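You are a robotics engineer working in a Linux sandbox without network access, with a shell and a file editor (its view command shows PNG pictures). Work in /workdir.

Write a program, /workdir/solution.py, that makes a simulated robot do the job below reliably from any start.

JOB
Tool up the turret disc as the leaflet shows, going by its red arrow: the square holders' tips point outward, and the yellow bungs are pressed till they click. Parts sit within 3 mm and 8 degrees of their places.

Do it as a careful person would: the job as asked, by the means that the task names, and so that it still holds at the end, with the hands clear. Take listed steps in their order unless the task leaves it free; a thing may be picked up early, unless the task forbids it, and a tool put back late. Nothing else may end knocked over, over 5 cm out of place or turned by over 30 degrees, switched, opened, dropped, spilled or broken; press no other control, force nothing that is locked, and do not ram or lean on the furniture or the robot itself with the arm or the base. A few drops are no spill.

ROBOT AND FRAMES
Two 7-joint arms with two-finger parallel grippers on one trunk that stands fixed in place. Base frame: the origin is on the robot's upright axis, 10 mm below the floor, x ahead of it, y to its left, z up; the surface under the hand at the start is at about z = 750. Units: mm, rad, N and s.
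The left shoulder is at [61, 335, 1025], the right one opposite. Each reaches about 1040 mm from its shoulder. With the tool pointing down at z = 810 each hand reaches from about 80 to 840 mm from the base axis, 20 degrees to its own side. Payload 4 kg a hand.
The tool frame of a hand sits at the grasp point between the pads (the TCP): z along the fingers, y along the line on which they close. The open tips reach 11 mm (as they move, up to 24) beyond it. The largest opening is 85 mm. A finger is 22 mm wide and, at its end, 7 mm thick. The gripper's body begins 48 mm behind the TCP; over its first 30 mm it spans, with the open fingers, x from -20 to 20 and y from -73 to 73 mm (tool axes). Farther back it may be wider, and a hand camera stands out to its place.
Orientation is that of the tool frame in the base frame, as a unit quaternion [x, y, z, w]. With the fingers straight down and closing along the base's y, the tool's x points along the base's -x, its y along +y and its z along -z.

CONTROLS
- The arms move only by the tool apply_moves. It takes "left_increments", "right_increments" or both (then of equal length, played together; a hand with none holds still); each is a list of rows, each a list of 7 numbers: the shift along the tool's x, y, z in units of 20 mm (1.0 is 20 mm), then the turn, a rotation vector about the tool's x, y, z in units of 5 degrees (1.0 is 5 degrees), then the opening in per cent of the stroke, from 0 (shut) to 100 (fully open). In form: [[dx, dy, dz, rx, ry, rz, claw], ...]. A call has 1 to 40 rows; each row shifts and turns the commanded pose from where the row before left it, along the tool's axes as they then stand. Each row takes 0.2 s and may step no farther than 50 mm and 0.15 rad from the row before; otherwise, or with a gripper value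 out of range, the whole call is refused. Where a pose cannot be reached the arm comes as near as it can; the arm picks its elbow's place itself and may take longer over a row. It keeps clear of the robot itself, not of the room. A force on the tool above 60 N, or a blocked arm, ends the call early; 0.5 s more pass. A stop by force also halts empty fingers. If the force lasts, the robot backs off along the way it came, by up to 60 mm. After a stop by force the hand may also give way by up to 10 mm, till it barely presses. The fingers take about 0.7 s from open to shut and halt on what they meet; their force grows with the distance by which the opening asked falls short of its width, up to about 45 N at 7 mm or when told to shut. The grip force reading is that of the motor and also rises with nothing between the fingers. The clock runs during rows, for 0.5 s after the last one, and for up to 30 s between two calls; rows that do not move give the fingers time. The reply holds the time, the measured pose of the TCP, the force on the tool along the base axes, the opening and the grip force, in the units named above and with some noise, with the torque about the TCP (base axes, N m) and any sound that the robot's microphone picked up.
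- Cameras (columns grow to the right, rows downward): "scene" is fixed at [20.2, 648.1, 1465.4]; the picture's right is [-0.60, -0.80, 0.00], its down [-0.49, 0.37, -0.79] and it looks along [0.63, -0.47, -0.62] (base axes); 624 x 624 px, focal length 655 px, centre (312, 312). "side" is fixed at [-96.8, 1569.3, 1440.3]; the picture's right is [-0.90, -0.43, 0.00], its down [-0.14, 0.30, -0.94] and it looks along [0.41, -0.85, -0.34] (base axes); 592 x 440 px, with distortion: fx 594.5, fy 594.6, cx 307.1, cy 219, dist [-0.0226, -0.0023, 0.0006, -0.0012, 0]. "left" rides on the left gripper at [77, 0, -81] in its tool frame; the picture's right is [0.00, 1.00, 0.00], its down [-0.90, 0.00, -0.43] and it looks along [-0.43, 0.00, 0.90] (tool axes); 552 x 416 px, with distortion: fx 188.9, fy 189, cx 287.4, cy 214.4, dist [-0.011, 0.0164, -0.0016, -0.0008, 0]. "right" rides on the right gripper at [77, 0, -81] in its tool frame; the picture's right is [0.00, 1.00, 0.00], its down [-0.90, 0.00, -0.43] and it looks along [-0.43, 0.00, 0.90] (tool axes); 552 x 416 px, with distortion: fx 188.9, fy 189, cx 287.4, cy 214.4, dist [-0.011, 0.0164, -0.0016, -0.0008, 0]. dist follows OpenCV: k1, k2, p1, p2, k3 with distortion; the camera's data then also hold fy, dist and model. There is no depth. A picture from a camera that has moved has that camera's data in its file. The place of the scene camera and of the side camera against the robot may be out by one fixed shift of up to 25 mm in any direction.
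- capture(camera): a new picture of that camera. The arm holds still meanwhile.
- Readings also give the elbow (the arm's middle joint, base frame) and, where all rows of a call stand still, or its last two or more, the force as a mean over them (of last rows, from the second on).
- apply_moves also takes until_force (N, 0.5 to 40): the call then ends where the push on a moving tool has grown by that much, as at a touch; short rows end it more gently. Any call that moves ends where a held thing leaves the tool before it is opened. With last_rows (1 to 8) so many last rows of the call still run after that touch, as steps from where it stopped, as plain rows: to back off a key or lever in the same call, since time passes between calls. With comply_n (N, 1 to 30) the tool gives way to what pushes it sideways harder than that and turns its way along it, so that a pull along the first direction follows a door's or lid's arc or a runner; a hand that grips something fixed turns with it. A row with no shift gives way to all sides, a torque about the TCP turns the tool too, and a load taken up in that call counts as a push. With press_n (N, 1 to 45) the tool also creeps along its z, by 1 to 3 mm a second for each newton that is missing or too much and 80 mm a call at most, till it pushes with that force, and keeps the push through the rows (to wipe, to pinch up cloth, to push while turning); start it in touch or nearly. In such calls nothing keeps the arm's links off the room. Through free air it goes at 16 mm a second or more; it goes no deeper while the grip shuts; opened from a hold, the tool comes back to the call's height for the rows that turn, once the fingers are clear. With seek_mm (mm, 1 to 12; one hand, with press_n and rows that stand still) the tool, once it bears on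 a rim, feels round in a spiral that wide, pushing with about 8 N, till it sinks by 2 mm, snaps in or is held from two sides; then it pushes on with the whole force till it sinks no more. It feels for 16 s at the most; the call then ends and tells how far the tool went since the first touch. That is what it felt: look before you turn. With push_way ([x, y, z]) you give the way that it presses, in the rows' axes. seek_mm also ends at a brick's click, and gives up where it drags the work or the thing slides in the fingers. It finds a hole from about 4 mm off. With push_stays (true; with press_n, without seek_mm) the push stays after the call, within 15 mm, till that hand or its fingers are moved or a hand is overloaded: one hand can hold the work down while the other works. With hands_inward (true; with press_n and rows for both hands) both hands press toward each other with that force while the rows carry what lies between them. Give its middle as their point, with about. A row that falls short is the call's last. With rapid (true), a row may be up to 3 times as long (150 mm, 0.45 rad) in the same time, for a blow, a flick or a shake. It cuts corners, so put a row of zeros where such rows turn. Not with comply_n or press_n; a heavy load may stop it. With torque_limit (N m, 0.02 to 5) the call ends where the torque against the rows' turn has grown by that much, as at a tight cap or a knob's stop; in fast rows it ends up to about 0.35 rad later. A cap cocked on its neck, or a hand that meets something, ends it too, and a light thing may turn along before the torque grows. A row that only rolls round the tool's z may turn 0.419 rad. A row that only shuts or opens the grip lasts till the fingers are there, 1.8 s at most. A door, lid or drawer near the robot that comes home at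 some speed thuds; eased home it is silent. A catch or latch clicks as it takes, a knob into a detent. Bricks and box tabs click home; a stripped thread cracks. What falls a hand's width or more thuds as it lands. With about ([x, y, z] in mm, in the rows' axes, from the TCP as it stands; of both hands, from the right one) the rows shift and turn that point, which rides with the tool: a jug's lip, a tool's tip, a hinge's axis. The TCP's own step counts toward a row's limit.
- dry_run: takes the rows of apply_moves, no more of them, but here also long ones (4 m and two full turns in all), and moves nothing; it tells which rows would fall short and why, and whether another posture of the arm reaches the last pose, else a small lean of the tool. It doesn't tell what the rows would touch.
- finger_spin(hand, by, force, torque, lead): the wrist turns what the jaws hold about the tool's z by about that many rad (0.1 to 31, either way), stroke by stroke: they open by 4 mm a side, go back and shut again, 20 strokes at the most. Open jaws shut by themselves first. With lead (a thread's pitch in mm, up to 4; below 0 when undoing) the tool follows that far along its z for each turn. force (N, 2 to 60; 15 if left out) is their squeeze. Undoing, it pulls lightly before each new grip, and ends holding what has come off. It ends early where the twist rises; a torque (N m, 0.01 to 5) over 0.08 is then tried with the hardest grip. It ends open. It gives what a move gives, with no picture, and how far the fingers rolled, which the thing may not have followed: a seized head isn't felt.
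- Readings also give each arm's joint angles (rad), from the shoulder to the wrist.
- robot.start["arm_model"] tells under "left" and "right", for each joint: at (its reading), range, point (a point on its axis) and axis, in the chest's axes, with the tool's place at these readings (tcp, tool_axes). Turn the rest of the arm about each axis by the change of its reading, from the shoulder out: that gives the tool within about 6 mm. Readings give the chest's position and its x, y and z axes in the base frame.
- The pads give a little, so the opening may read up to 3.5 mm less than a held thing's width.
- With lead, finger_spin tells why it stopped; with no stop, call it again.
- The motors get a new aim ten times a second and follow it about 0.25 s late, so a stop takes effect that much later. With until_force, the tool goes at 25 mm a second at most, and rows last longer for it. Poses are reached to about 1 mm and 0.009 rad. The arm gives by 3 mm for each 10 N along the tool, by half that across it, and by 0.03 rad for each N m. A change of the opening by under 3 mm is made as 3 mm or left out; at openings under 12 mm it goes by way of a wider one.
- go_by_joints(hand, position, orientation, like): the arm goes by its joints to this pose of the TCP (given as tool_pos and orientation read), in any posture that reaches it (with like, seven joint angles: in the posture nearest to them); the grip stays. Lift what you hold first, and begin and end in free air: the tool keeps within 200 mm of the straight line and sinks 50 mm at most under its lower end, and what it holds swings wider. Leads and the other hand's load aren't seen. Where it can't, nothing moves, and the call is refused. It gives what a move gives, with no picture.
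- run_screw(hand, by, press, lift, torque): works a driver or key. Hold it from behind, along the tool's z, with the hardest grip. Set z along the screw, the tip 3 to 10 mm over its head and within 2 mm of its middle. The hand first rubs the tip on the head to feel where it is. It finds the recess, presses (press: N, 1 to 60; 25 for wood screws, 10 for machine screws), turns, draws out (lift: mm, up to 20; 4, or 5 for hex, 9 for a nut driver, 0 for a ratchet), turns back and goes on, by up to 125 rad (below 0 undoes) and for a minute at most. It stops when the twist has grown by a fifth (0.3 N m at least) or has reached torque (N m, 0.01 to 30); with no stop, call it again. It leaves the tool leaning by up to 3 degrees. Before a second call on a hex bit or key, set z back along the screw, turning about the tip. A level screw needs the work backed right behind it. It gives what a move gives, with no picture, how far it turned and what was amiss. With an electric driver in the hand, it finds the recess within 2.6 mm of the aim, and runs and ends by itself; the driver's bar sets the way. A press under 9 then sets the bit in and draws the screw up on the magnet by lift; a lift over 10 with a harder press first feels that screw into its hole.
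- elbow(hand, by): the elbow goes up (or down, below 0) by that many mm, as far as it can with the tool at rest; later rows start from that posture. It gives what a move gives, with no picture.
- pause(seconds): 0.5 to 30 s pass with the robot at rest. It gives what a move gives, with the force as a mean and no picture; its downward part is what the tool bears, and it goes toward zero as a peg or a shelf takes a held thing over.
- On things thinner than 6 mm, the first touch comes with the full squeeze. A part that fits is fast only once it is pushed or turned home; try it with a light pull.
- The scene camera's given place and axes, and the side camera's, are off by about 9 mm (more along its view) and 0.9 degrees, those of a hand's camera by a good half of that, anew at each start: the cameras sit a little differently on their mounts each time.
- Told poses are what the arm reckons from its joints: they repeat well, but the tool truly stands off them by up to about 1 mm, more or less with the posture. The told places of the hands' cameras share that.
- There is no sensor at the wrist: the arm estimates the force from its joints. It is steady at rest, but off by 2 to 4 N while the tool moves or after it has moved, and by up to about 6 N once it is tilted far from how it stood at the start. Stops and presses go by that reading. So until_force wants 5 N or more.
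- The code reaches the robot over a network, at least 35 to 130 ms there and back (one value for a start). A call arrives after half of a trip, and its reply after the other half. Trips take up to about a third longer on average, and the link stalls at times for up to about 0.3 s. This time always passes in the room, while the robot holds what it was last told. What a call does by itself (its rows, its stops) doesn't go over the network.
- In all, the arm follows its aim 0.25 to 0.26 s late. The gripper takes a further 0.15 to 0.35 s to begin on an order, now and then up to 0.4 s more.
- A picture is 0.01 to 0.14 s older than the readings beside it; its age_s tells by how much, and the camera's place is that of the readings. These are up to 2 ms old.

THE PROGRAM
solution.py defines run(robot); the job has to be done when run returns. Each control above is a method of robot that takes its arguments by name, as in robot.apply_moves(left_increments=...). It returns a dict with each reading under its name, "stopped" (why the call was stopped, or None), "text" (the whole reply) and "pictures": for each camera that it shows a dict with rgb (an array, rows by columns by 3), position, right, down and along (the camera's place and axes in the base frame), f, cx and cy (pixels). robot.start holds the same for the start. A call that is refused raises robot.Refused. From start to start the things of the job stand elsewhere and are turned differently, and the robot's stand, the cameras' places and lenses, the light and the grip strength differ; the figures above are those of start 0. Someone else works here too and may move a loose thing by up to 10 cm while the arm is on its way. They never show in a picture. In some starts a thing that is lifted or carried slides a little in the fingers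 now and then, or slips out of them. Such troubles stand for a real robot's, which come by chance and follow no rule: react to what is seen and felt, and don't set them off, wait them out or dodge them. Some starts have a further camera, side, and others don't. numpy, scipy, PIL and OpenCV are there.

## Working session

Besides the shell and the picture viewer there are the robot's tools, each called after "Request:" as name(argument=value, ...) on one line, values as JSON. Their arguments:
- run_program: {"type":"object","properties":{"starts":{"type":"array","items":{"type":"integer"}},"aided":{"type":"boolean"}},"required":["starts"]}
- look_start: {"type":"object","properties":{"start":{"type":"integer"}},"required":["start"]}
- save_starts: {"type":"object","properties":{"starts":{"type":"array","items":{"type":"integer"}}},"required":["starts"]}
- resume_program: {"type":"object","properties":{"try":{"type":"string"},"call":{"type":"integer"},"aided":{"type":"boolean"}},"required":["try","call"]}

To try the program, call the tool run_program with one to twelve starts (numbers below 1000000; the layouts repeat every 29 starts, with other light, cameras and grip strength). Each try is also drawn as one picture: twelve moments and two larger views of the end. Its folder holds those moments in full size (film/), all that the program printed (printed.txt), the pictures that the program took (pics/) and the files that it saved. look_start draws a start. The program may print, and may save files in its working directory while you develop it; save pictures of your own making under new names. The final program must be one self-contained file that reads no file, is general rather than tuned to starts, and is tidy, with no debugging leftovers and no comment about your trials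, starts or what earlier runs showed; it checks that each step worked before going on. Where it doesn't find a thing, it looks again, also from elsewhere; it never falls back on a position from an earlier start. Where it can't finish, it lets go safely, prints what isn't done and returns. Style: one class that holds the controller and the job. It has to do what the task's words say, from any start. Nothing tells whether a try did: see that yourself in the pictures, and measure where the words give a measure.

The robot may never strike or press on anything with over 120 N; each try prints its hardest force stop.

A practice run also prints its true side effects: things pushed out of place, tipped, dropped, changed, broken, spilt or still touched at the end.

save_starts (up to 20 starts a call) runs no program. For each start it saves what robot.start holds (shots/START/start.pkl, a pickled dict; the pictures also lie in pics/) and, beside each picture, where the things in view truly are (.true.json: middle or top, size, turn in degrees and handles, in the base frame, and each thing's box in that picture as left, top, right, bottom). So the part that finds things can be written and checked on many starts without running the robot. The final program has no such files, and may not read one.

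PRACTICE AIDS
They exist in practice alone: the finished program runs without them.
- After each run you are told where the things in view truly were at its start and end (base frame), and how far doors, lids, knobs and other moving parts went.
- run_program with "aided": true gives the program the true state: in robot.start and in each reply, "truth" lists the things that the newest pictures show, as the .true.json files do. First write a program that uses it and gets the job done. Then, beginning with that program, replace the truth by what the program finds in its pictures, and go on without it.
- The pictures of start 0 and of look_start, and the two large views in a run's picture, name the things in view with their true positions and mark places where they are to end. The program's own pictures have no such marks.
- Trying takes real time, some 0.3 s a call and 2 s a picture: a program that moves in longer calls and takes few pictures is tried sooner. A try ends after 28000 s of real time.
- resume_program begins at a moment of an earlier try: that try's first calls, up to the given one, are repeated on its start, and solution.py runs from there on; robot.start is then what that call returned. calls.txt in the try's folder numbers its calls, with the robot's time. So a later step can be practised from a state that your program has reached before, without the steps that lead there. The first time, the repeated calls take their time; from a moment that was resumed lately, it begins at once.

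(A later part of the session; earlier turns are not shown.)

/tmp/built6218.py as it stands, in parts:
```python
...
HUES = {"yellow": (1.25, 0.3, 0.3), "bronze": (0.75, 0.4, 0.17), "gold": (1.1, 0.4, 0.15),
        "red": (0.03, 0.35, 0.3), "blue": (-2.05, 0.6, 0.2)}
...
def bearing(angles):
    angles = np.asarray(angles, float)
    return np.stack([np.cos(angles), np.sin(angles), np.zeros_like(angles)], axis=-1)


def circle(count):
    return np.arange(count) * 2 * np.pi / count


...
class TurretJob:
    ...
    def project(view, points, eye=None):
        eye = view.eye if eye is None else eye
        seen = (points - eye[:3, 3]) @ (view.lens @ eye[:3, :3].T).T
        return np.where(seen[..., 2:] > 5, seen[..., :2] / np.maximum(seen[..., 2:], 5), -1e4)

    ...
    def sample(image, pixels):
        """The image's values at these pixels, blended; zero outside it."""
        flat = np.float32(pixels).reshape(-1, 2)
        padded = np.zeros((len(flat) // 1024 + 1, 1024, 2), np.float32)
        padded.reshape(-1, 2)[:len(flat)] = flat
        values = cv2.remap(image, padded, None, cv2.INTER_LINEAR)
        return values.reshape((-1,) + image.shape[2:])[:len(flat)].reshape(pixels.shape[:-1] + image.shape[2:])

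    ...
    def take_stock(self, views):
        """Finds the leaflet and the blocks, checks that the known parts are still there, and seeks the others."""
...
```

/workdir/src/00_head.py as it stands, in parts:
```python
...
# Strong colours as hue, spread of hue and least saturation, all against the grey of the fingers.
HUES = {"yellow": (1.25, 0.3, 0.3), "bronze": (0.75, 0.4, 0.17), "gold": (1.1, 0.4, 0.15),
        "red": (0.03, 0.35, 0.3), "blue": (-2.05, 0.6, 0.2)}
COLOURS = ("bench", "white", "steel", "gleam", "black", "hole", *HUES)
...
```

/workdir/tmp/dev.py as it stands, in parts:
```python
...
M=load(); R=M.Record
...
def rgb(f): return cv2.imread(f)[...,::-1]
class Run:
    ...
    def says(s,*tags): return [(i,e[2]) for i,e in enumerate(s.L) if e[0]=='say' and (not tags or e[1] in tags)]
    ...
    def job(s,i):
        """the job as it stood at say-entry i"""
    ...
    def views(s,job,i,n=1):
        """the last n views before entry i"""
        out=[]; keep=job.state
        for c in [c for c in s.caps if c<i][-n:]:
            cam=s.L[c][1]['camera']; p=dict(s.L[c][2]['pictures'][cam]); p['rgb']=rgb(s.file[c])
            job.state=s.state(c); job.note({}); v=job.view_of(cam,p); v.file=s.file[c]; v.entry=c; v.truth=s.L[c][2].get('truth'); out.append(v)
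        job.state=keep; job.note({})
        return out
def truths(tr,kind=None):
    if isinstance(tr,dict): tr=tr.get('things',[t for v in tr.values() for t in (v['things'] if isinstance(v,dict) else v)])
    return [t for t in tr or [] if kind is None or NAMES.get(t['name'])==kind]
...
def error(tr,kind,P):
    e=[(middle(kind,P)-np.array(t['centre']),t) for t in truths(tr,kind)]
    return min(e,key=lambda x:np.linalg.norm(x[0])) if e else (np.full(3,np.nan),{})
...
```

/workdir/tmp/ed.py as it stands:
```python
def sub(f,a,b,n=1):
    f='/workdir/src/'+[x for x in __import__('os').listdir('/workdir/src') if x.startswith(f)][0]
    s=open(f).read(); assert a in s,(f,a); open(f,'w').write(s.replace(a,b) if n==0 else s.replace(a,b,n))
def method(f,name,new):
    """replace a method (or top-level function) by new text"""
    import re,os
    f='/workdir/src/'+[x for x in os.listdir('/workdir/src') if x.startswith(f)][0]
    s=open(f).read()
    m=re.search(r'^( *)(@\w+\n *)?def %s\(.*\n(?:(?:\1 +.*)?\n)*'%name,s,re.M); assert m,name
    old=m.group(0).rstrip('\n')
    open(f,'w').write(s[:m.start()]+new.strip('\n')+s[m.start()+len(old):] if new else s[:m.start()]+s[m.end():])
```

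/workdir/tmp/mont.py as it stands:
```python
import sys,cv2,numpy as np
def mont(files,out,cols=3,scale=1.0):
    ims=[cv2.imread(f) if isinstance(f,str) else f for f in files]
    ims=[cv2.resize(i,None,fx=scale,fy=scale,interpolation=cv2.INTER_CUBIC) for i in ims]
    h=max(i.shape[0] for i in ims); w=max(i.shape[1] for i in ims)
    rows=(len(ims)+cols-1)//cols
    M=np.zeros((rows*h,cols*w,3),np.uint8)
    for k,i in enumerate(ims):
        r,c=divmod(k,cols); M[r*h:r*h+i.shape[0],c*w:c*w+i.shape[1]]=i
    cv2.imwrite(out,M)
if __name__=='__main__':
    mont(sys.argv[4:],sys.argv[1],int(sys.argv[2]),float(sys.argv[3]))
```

View /workdir/tmp/a.png

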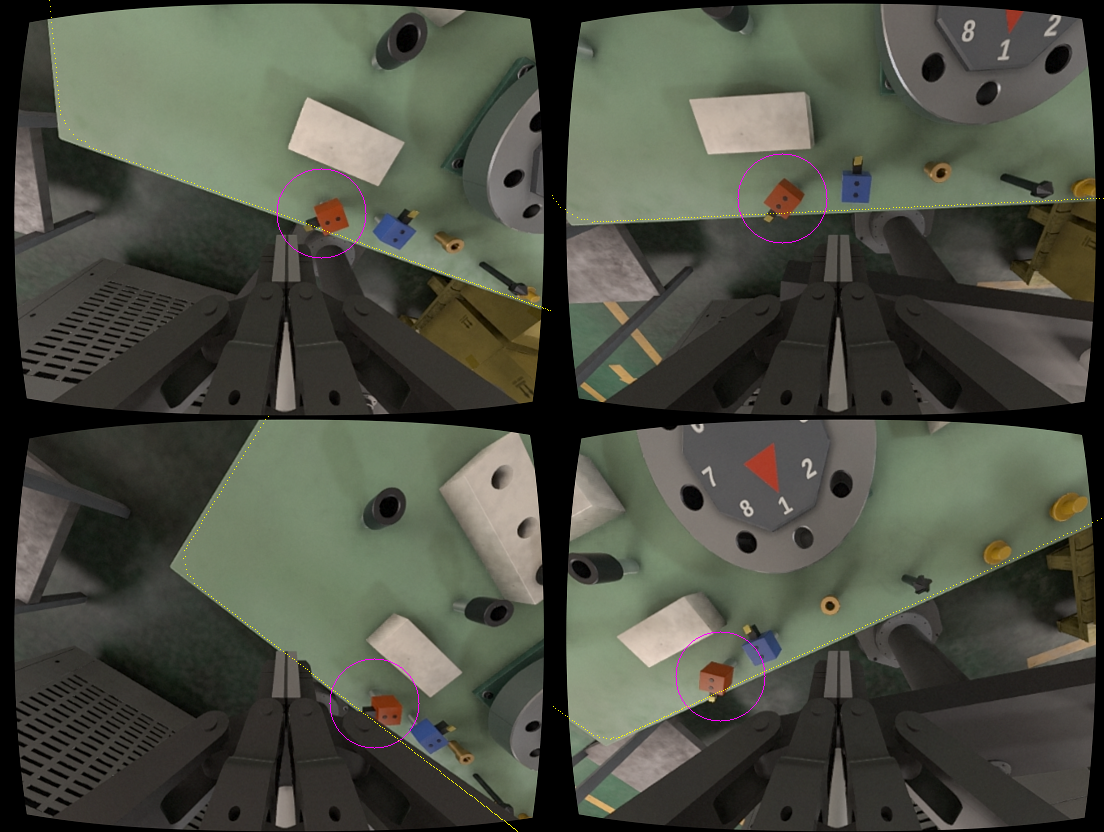

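```bash
cd /workdir && cat > tmp/u1.py <<'E'
from dev import *
from multiprocessing import Pool
cv2.setNumThreads(1)
K={'bung':'yellow','sleeve':'bronze','drill':'gold','red holder':'red','blue holder':'blue'}
def one(d):
    try:
        r=Run(d); i,kw=r.says('survey')[0]; job=r.job(i); vs=r.views(job,i,kw['views'])
    except Exception as e: return None
    out={}
    for v in vs:
        logs=np.log(cv2.GaussianBlur(v.rgb,(0,0),0.7)+6); tones=np.dstack([logs[...,0]-logs[...,1],logs[...,2]-logs[...,1],logs.mean(2)])
        grey=np.median(tones[(v.open==0)&(v.rgb.min(2)>10)],axis=0)
        for k in K:
            for t in truths(v.truth,k):
                c=np.array(t['centre'],float)
                if t.get('tilt',0)>5 or np.linalg.norm(c-v.eye[:3,3])>380: continue
                if k in M.SQUARES: p=c-11.5*M.bearing(np.radians(t['yaw']))+np.vstack([10*M.bearing(M.circle(8))+z*M.UP for z in (8,16,24)])
                elif k=='drill': p=c+np.outer(np.arange(-15,40,3),M.UP)
                elif k=='sleeve': p=c+np.vstack([10*M.bearing(M.circle(12))+z*M.UP for z in (10,16)])
                else: p=c+np.vstack([5*M.bearing(M.circle(12))+z*M.UP for z in (0,8)])
                px=job.project(v,p); ok=job.sample(v.open,px)>0
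                if ok.all(): out.setdefault((k,v.camera),[]).append(np.median(job.sample(tones,px),axis=0)-grey*[1,1,0])
    return r.name,{k:np.median(x,axis=0) for k,x in out.items()}
if __name__=='__main__':
    seen={}
    for d in sorted(glob.glob('/workdir/runs/0[12]*')):
        if os.path.exists(d+'/log.pkl'): seen[d.split('start')[1]]=d
    O=[o for o in Pool(2).map(one,list(seen.values()),1) if o]
    pickle.dump(O,open('/tmp/hues.pkl','wb')); print(len(O))
    for k in K:
        X=[(n,c,x) for n,o in O for (kk,c),x in o.items() if kk==k]; A=np.array([x for _,_,x in X])
        hue=np.arctan2(-0.05-A[:,1],A[:,0]+0.09); sat=np.hypot(-0.05-A[:,1],A[:,0]+0.09)
        print(k,M.HUES[K[k]],len(A),'hue',np.percentile(hue,[0,5,25,50,75,95,100]),'sat',np.percentile(sat,[0,5,50,100]),X[hue.argmin()][:2],X[hue.argmax()][:2])
E
python tmp/u1.py
```

```text
58
bung (1.25, 0.3, 0.3) 89 hue [1.08 1.18 1.27 1.34 1.37 1.43 1.45] sat [0.65 0.83 1.2  2.18] ('018_start11', 'left') ('023_start76', 'right')
sleeve (0.75, 0.4, 0.17) 93 hue [0.32 0.37 0.54 0.65 0.82 0.93 1.  ] sat [0.23 0.39 0.49 0.7 ] ('012_start3', 'left') ('024_start56', 'left')
drill (1.1, 0.4, 0.15) 84 hue [0.93 0.98 1.11 1.19 1.25 1.34 1.36] sat [0.35 0.41 0.56 0.86] ('024_start82', 'left') ('023_start76', 'right')
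red holder (0.03, 0.35, 0.3) 73 hue [-0.34 -0.3  -0.18 -0.04  0.07  0.32  0.54] sat [0.57 0.78 1.01 1.34] ('023_start74', 'left') ('023_start75', 'left')
blue holder (-2.05, 0.6, 0.2) 79 hue [-2.25 -2.16 -2.06 -2.   -1.92 -1.8  -1.76] sat [0.45 0.53 0.63 0.78] ('020_start22', 'left') ('024_start41', 'left')
```

```bash
cd /workdir && cat > tmp/i3.py <<'E'
# re-run the first survey of each start
import os; os.environ['OMP_NUM_THREADS']=os.environ['OPENBLAS_NUM_THREADS']='1'
from dev import *
from multiprocessing import Pool
cv2.setNumThreads(1)
def one(d):
    r=Run(d); i,kw=r.says('survey')[0]; job=r.job(i); vs=r.views(job,i,kw['views'])
    if not any(v.truth for v in vs): return []
    job.fixed,job.loose,job.doubts,job.top=[],[],[],None; job.say=lambda *a,**k:None
    job.take_stock(vs); tr=[t for v in vs for t in truths(v.truth)]; out=[]
    for p in job.loose+[f for f in job.fixed if f.kind in M.BLOCKS]:
        e,t=error(tr,p.kind,p.pose); out.append((r.name,p.kind,p.score,np.linalg.norm(e),p.sure))
    for k in (M.Counter([k for k,_ in M.STEPS]+list(M.BLOCKS))-M.Counter(o[1] for o in out)).elements(): out.append((r.name,k,0,999,False))
    return out
if __name__=='__main__':
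    seen={}
    for d in sorted(d for a in sys.argv[1:] for d in glob.glob('/workdir/runs/'+a)):
        if os.path.exists(d+'/log.pkl'): seen[d.split('start')[1]]=d
    O=[o for x in Pool(2).map(one,list(seen.values()),1) for o in x]; print(len(seen))
    for k in sorted({o[1] for o in O}):
        s=[o[2] for o in O if o[1]==k and o[3]<6]; print('%-13s'%k,len(s),np.sort(s)[:5],'med %.2f'%np.median(s))
    for o in O:
        if o[3]>6 or not o[4]: print('%s %s %.2f e=%.0f %s'%o)
E
time python tmp/i3.py '01[89]_*' '02*'
```

```text
43
blue holder   43 [0.54 0.56 0.59 0.61 0.62] med 0.70
bung          129 [0.6  0.67 0.7  0.71 0.73] med 0.86
countersink   43 [0.47 0.49 0.51 0.51 0.52] med 0.65
drill         43 [0.76 0.76 0.77 0.78 0.79] med 0.83
drill block   43 [0.62 0.62 0.65 0.65 0.67] med 0.76
long block    43 [0.48 0.58 0.6  0.63 0.63] med 0.74
reamer        43 [0.53 0.54 0.55 0.59 0.6 ] med 0.72
red holder    41 [0.4  0.46 0.47 0.52 0.53] med 0.67
round holder  129 [0.49 0.49 0.51 0.53 0.53] med 0.70
short block   43 [0.5  0.53 0.56 0.57 0.6 ] med 0.73
sleeve        129 [0.45 0.59 0.59 0.6  0.6 ] med 0.73
023_start75 red holder 0.22 e=36 False
024_start80 red holder 0.00 e=999 False
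real	6m24.331s
user	12m21.855s
sys	0m1.690s
```

```bash
cd /workdir/tmp && python - <<'E'
from ed import *
sub('00','''HUES = {"yellow": (1.25, 0.3, 0.3), "bronze": (0.75, 0.4, 0.17), "gold": (1.1, 0.4, 0.15),
        "red": (0.03, 0.35, 0.3), "blue": (-2.05, 0.6, 0.2)}''','''HUES = {"yellow": (1.29, 0.42, 0.33), "bronze": (0.68, 0.56, 0.18), "gold": (1.15, 0.45, 0.16),
        "red": (0.1, 0.75, 0.38), "blue": (-2.0, 0.65, 0.2)}''')
E
cd ..; time python tmp/i3.py '01[89]_*' '02*'
```

```text
43
blue holder   43 [0.53 0.57 0.58 0.62 0.62] med 0.70
bung          129 [0.68 0.71 0.71 0.71 0.73] med 0.87
countersink   43 [0.47 0.49 0.51 0.51 0.52] med 0.65
drill         43 [0.75 0.76 0.76 0.79 0.79] med 0.84
drill block   43 [0.62 0.62 0.65 0.65 0.67] med 0.76
long block    43 [0.48 0.58 0.6  0.63 0.63] med 0.74
reamer        43 [0.53 0.54 0.55 0.59 0.6 ] med 0.72
red holder    43 [0.58 0.61 0.62 0.62 0.62] med 0.69
round holder  129 [0.49 0.49 0.51 0.53 0.53] med 0.70
short block   43 [0.5  0.53 0.56 0.57 0.6 ] med 0.73
sleeve        129 [0.64 0.65 0.67 0.67 0.67] med 0.77
real	6m19.996s
user	12m17.504s
sys	0m1.720s
```

Request:
save_starts(starts=[1000,1001,1002,1003,1004,1005,1006,1007,1008,1009,1010,1011,1012,1013,1014,1015,1016,1017,1018,1019])

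```text
shots/1000: start.pkl, pics/000_scene.true.json, pics/000_right.true.json, pics/000_left.true.json, pics/000_side.true.json
shots/1001: start.pkl, pics/000_scene.true.json, pics/000_right.true.json, pics/000_left.true.json, pics/000_side.true.json
shots/1002: start.pkl, pics/000_scene.true.json, pics/000_right.true.json, pics/000_left.true.json, pics/000_side.true.json
shots/1003: start.pkl, pics/000_scene.true.json, pics/000_right.true.json, pics/000_left.true.json, pics/000_side.true.json
shots/1004: start.pkl, pics/000_scene.true.json, pics/000_right.true.json, pics/000_left.true.json, pics/000_side.true.json
shots/1005: start.pkl, pics/000_scene.true.json, pics/000_right.true.json, pics/000_left.true.json, pics/000_side.true.json
shots/1006: start.pkl, pics/000_scene.true.json, pics/000_right.true.json, pics/000_left.true.json, pics/000_side.true.json
shots/1007: start.pkl, pics/000_scene.true.json, pics/000_right.true.json, pics/000_left.true.json, pics/000_side.true.json
shots/1008: start.pkl, pics/000_scene.true.json, pics/000_right.true.json, pics/000_left.true.json, pics/000_side.true.json
shots/1009: start.pkl, pics/000_scene.true.json, pics/000_right.true.json, pics/000_left.true.json, pics/000_side.true.json
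shots/1010: start.pkl, pics/000_scene.true.json, pics/000_right.true.json, pics/000_left.true.json, pics/000_side.true.json
shots/1011: start.pkl, pics/000_scene.true.json, pics/000_right.true.json, pics/000_left.true.json, pics/000_side.true.json
shots/1012: start.pkl, pics/000_scene.true.json, pics/000_right.true.json, pics/000_left.true.json, pics/000_side.true.json
shots/1013: start.pkl, pics/000_scene.true.json, pics/000_right.true.json, pics/000_left.true.json, pics/000_side.true.json
shots/1014: start.pkl, pics/000_scene.true.json, pics/000_right.true.json, pics/000_left.true.json, pics/000_side.true.json
shots/1015: start.pkl, pics/000_scene.true.json, pics/000_right.true.json, pics/000_left.true.json, pics/000_side.true.json
shots/1016: start.pkl, pics/000_scene.true.json, pics/000_right.true.json, pics/000_left.true.json, pics/000_side.true.json
shots/1017: start.pkl, pics/000_scene.true.json, pics/000_right.true.json, pics/000_left.true.json, pics/000_side.true.json
shots/1018: start.pkl, pics/000_scene.true.json, pics/000_right.true.json, pics/000_left.true.json, pics/000_side.true.json
shots/1019: start.pkl, pics/000_scene.true.json, pics/000_right.true.json, pics/000_left.true.json, pics/000_side.true.json
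```

Request:
save_starts(starts=[1020,1021,1022,1023,1024,1025,1026,1027,1028,1029,1030,1031,1032,1033,1034,1035,1036,1037,1038,1039])

```text
shots/1020: start.pkl, pics/000_scene.true.json, pics/000_right.true.json, pics/000_left.true.json, pics/000_side.true.json
shots/1021: start.pkl, pics/000_scene.true.json, pics/000_right.true.json, pics/000_left.true.json, pics/000_side.true.json
shots/1022: start.pkl, pics/000_scene.true.json, pics/000_right.true.json, pics/000_left.true.json, pics/000_side.true.json
shots/1023: start.pkl, pics/000_scene.true.json, pics/000_right.true.json, pics/000_left.true.json, pics/000_side.true.json
shots/1024: start.pkl, pics/000_scene.true.json, pics/000_right.true.json, pics/000_left.true.json, pics/000_side.true.json
shots/1025: start.pkl, pics/000_scene.true.json, pics/000_right.true.json, pics/000_left.true.json, pics/000_side.true.json
shots/1026: start.pkl, pics/000_scene.true.json, pics/000_right.true.json, pics/000_left.true.json, pics/000_side.true.json
shots/1027: start.pkl, pics/000_scene.true.json, pics/000_right.true.json, pics/000_left.true.json, pics/000_side.true.json
shots/1028: start.pkl, pics/000_scene.true.json, pics/000_right.true.json, pics/000_left.true.json, pics/000_side.true.json
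shots/1029: start.pkl, pics/000_scene.true.json, pics/000_right.true.json, pics/000_left.true.json, pics/000_side.true.json
shots/1030: start.pkl, pics/000_scene.true.json, pics/000_right.true.json, pics/000_left.true.json, pics/000_side.true.json
shots/1031: start.pkl, pics/000_scene.true.json, pics/000_right.true.json, pics/000_left.true.json, pics/000_side.true.json
shots/1032: start.pkl, pics/000_scene.true.json, pics/000_right.true.json, pics/000_left.true.json, pics/000_side.true.json
shots/1033: start.pkl, pics/000_scene.true.json, pics/000_right.true.json, pics/000_left.true.json, pics/000_side.true.json
shots/1034: start.pkl, pics/000_scene.true.json, pics/000_right.true.json, pics/000_left.true.json, pics/000_side.true.json
shots/1035: start.pkl, pics/000_scene.true.json, pics/000_right.true.json, pics/000_left.true.json, pics/000_side.true.json
shots/1036: start.pkl, pics/000_scene.true.json, pics/000_right.true.json, pics/000_left.true.json, pics/000_side.true.json
shots/1037: start.pkl, pics/000_scene.true.json, pics/000_right.true.json, pics/000_left.true.json, pics/000_side.true.json
shots/1038: start.pkl, pics/000_scene.true.json, pics/000_right.true.json, pics/000_left.true.json, pics/000_side.true.json
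shots/1039: start.pkl, pics/000_scene.true.json, pics/000_right.true.json, pics/000_left.true.json, pics/000_side.true.json
```

```bash
cd /workdir && ls && ls src && cat build.sh && ./build.sh final && wc -l solution.py && python tmp/lint.py; cat tmp/u2.py
```

```text
build.sh
pics
runs
shots
solution.py
src
start0
tmp
00_head.py
04_shapes.py
06_grasps.py
08_class.py
10_arm.py
20_pictures.py
30_disc.py
40_things.py
50_room.py
60_plan.py
70_job.py
90_run.py
#!/bin/sh
cd /workdir
if [ "$1" = final ]; then cat src/*.py | grep -v '#D$' > solution.py; else cat src/*.py tmp/logwrap.py $1 > solution.py; fi
python -c "import solution"
1743 solution.py
unused def __init__
no doc: ['unit', 'dot', 'inverse', 'raised', 'distance', 'turn_of', 'angle', 'bearing', 'circle', 'ramp', 'lattice', 'turned', 'box', 'centre', 'square_holder', 'block', 'run', '__init__', 'width', 'reachable', 'look', 'project', 'on_plane', 'bench', 'outward', 'on_grid', 'find_leaflet', 'things', 'forget', 'known', 'relief_cells', 'park', 'nearest_hand', 'look_closely', 'rise', 'release', 'count', 'grip_cost', 'neighbours', 'on_disc']
import os; os.environ['OMP_NUM_THREADS']=os.environ['OPENBLAS_NUM_THREADS']='1'
from dev import *
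from multiprocessing import Pool
cv2.setNumThreads(1)
K={'bung':'yellow','sleeve':'bronze','drill':'gold','red holder':'red','blue holder':'blue'}
def one(d):
    S=pickle.load(open(d+'/start.pkl','rb')); job=M.TurretJob(types.SimpleNamespace(start=S,Refused=ValueError)); n=os.path.basename(d)
    vs={c:job.view_of(c,p) for c,p in S['pictures'].items()}; H=M.ROUGH_BENCH+66+np.arange(-31.,20,6)
    g={c:job.spot_disc(v,H) for c,v in vs.items()}; out=[(n,'best',np.array([max(s for s,_ in g.values()),g['scene'][0]]))]
    job.disc=max(g.values(),key=lambda x:x[0])[1]
    for c in M.HANDS:
        v=vs[c]; logs=np.log(cv2.GaussianBlur(v.rgb,(0,0),0.7)+6); tones=np.dstack([logs[...,0]-logs[...,1],logs[...,2]-logs[...,1],logs.mean(2)])
        grey=np.median(tones[(v.open==0)&(v.rgb.min(2)>10)],axis=0)
        if g[c][0]>0.45:
            a=job.sample(v.rgb,job.project(v,M.carry(g[c][1],M.ARROW.mean(0)[None])))[0]; out.append((n,'arrow',np.array([(a[0]-8)/a[1:].max(),g[c][1][2,3]])))
        job.screen([v],[R(kind='disc',pose=job.disc)]); gr=job.green[c]-grey*[1,1,0]
        if abs(job.green[c][2]-4.86)>1e-6: out.append((n,'green',np.array([*gr,np.hypot(*gr[:2]),np.hypot(-0.05-gr[1],gr[0]+0.09)])))
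        tr=json.load(open(d+'/pics/000_%s.true.json'%c))
        for k in K:
            for t in truths(tr,k):
                p0=np.array(t['centre'],float)
                if k=='bung': out.append((n,'bench',p0[2:]-13.5))
                if t.get('tilt',0)>5 or np.linalg.norm(p0-v.eye[:3,3])>520 or k=='drill': continue
                if k in M.SQUARES: p=p0-11.5*M.bearing(np.radians(t['yaw']))+np.vstack([10*M.bearing(M.circle(8))+z*M.UP for z in (8,16,24)])
                elif k=='sleeve': p=p0+np.vstack([8*M.bearing(M.circle(12))+z*M.UP for z in (10,16)])
                else: p=p0+np.vstack([5*M.bearing(M.circle(12))+z*M.UP for z in (0,8)])
                px=job.project(v,p)
                if (job.sample(v.open,px)>0).all():
                    A=np.median(job.sample(tones,px),axis=0)-grey; out.append((n,k,np.array([np.arctan2(-0.05-A[1],A[0]+0.09),np.hypot(-0.05-A[1],A[0]+0.09),np.median(job.sample(v.tints[...,M.COLOURS.index(K[k])].astype('f'),px))])))
    return out
if __name__=='__main__':
    ds=glob.glob('/workdir/shots/*'); O=[o for x in Pool(2).map(one,ds,1) for o in x]; print(len(ds))
    for k in sorted({o[1] for o in O}):
        X=[o for o in O if o[1]==k]; A=np.array([o[2] for o in X])
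        for j in range(A.shape[1]): print(k,j,len(A),np.percentile(A[:,j],[0,1,5,50,95,99,100]),X[A[:,j].argmin()][0],X[A[:,j].argmax()][0])
```

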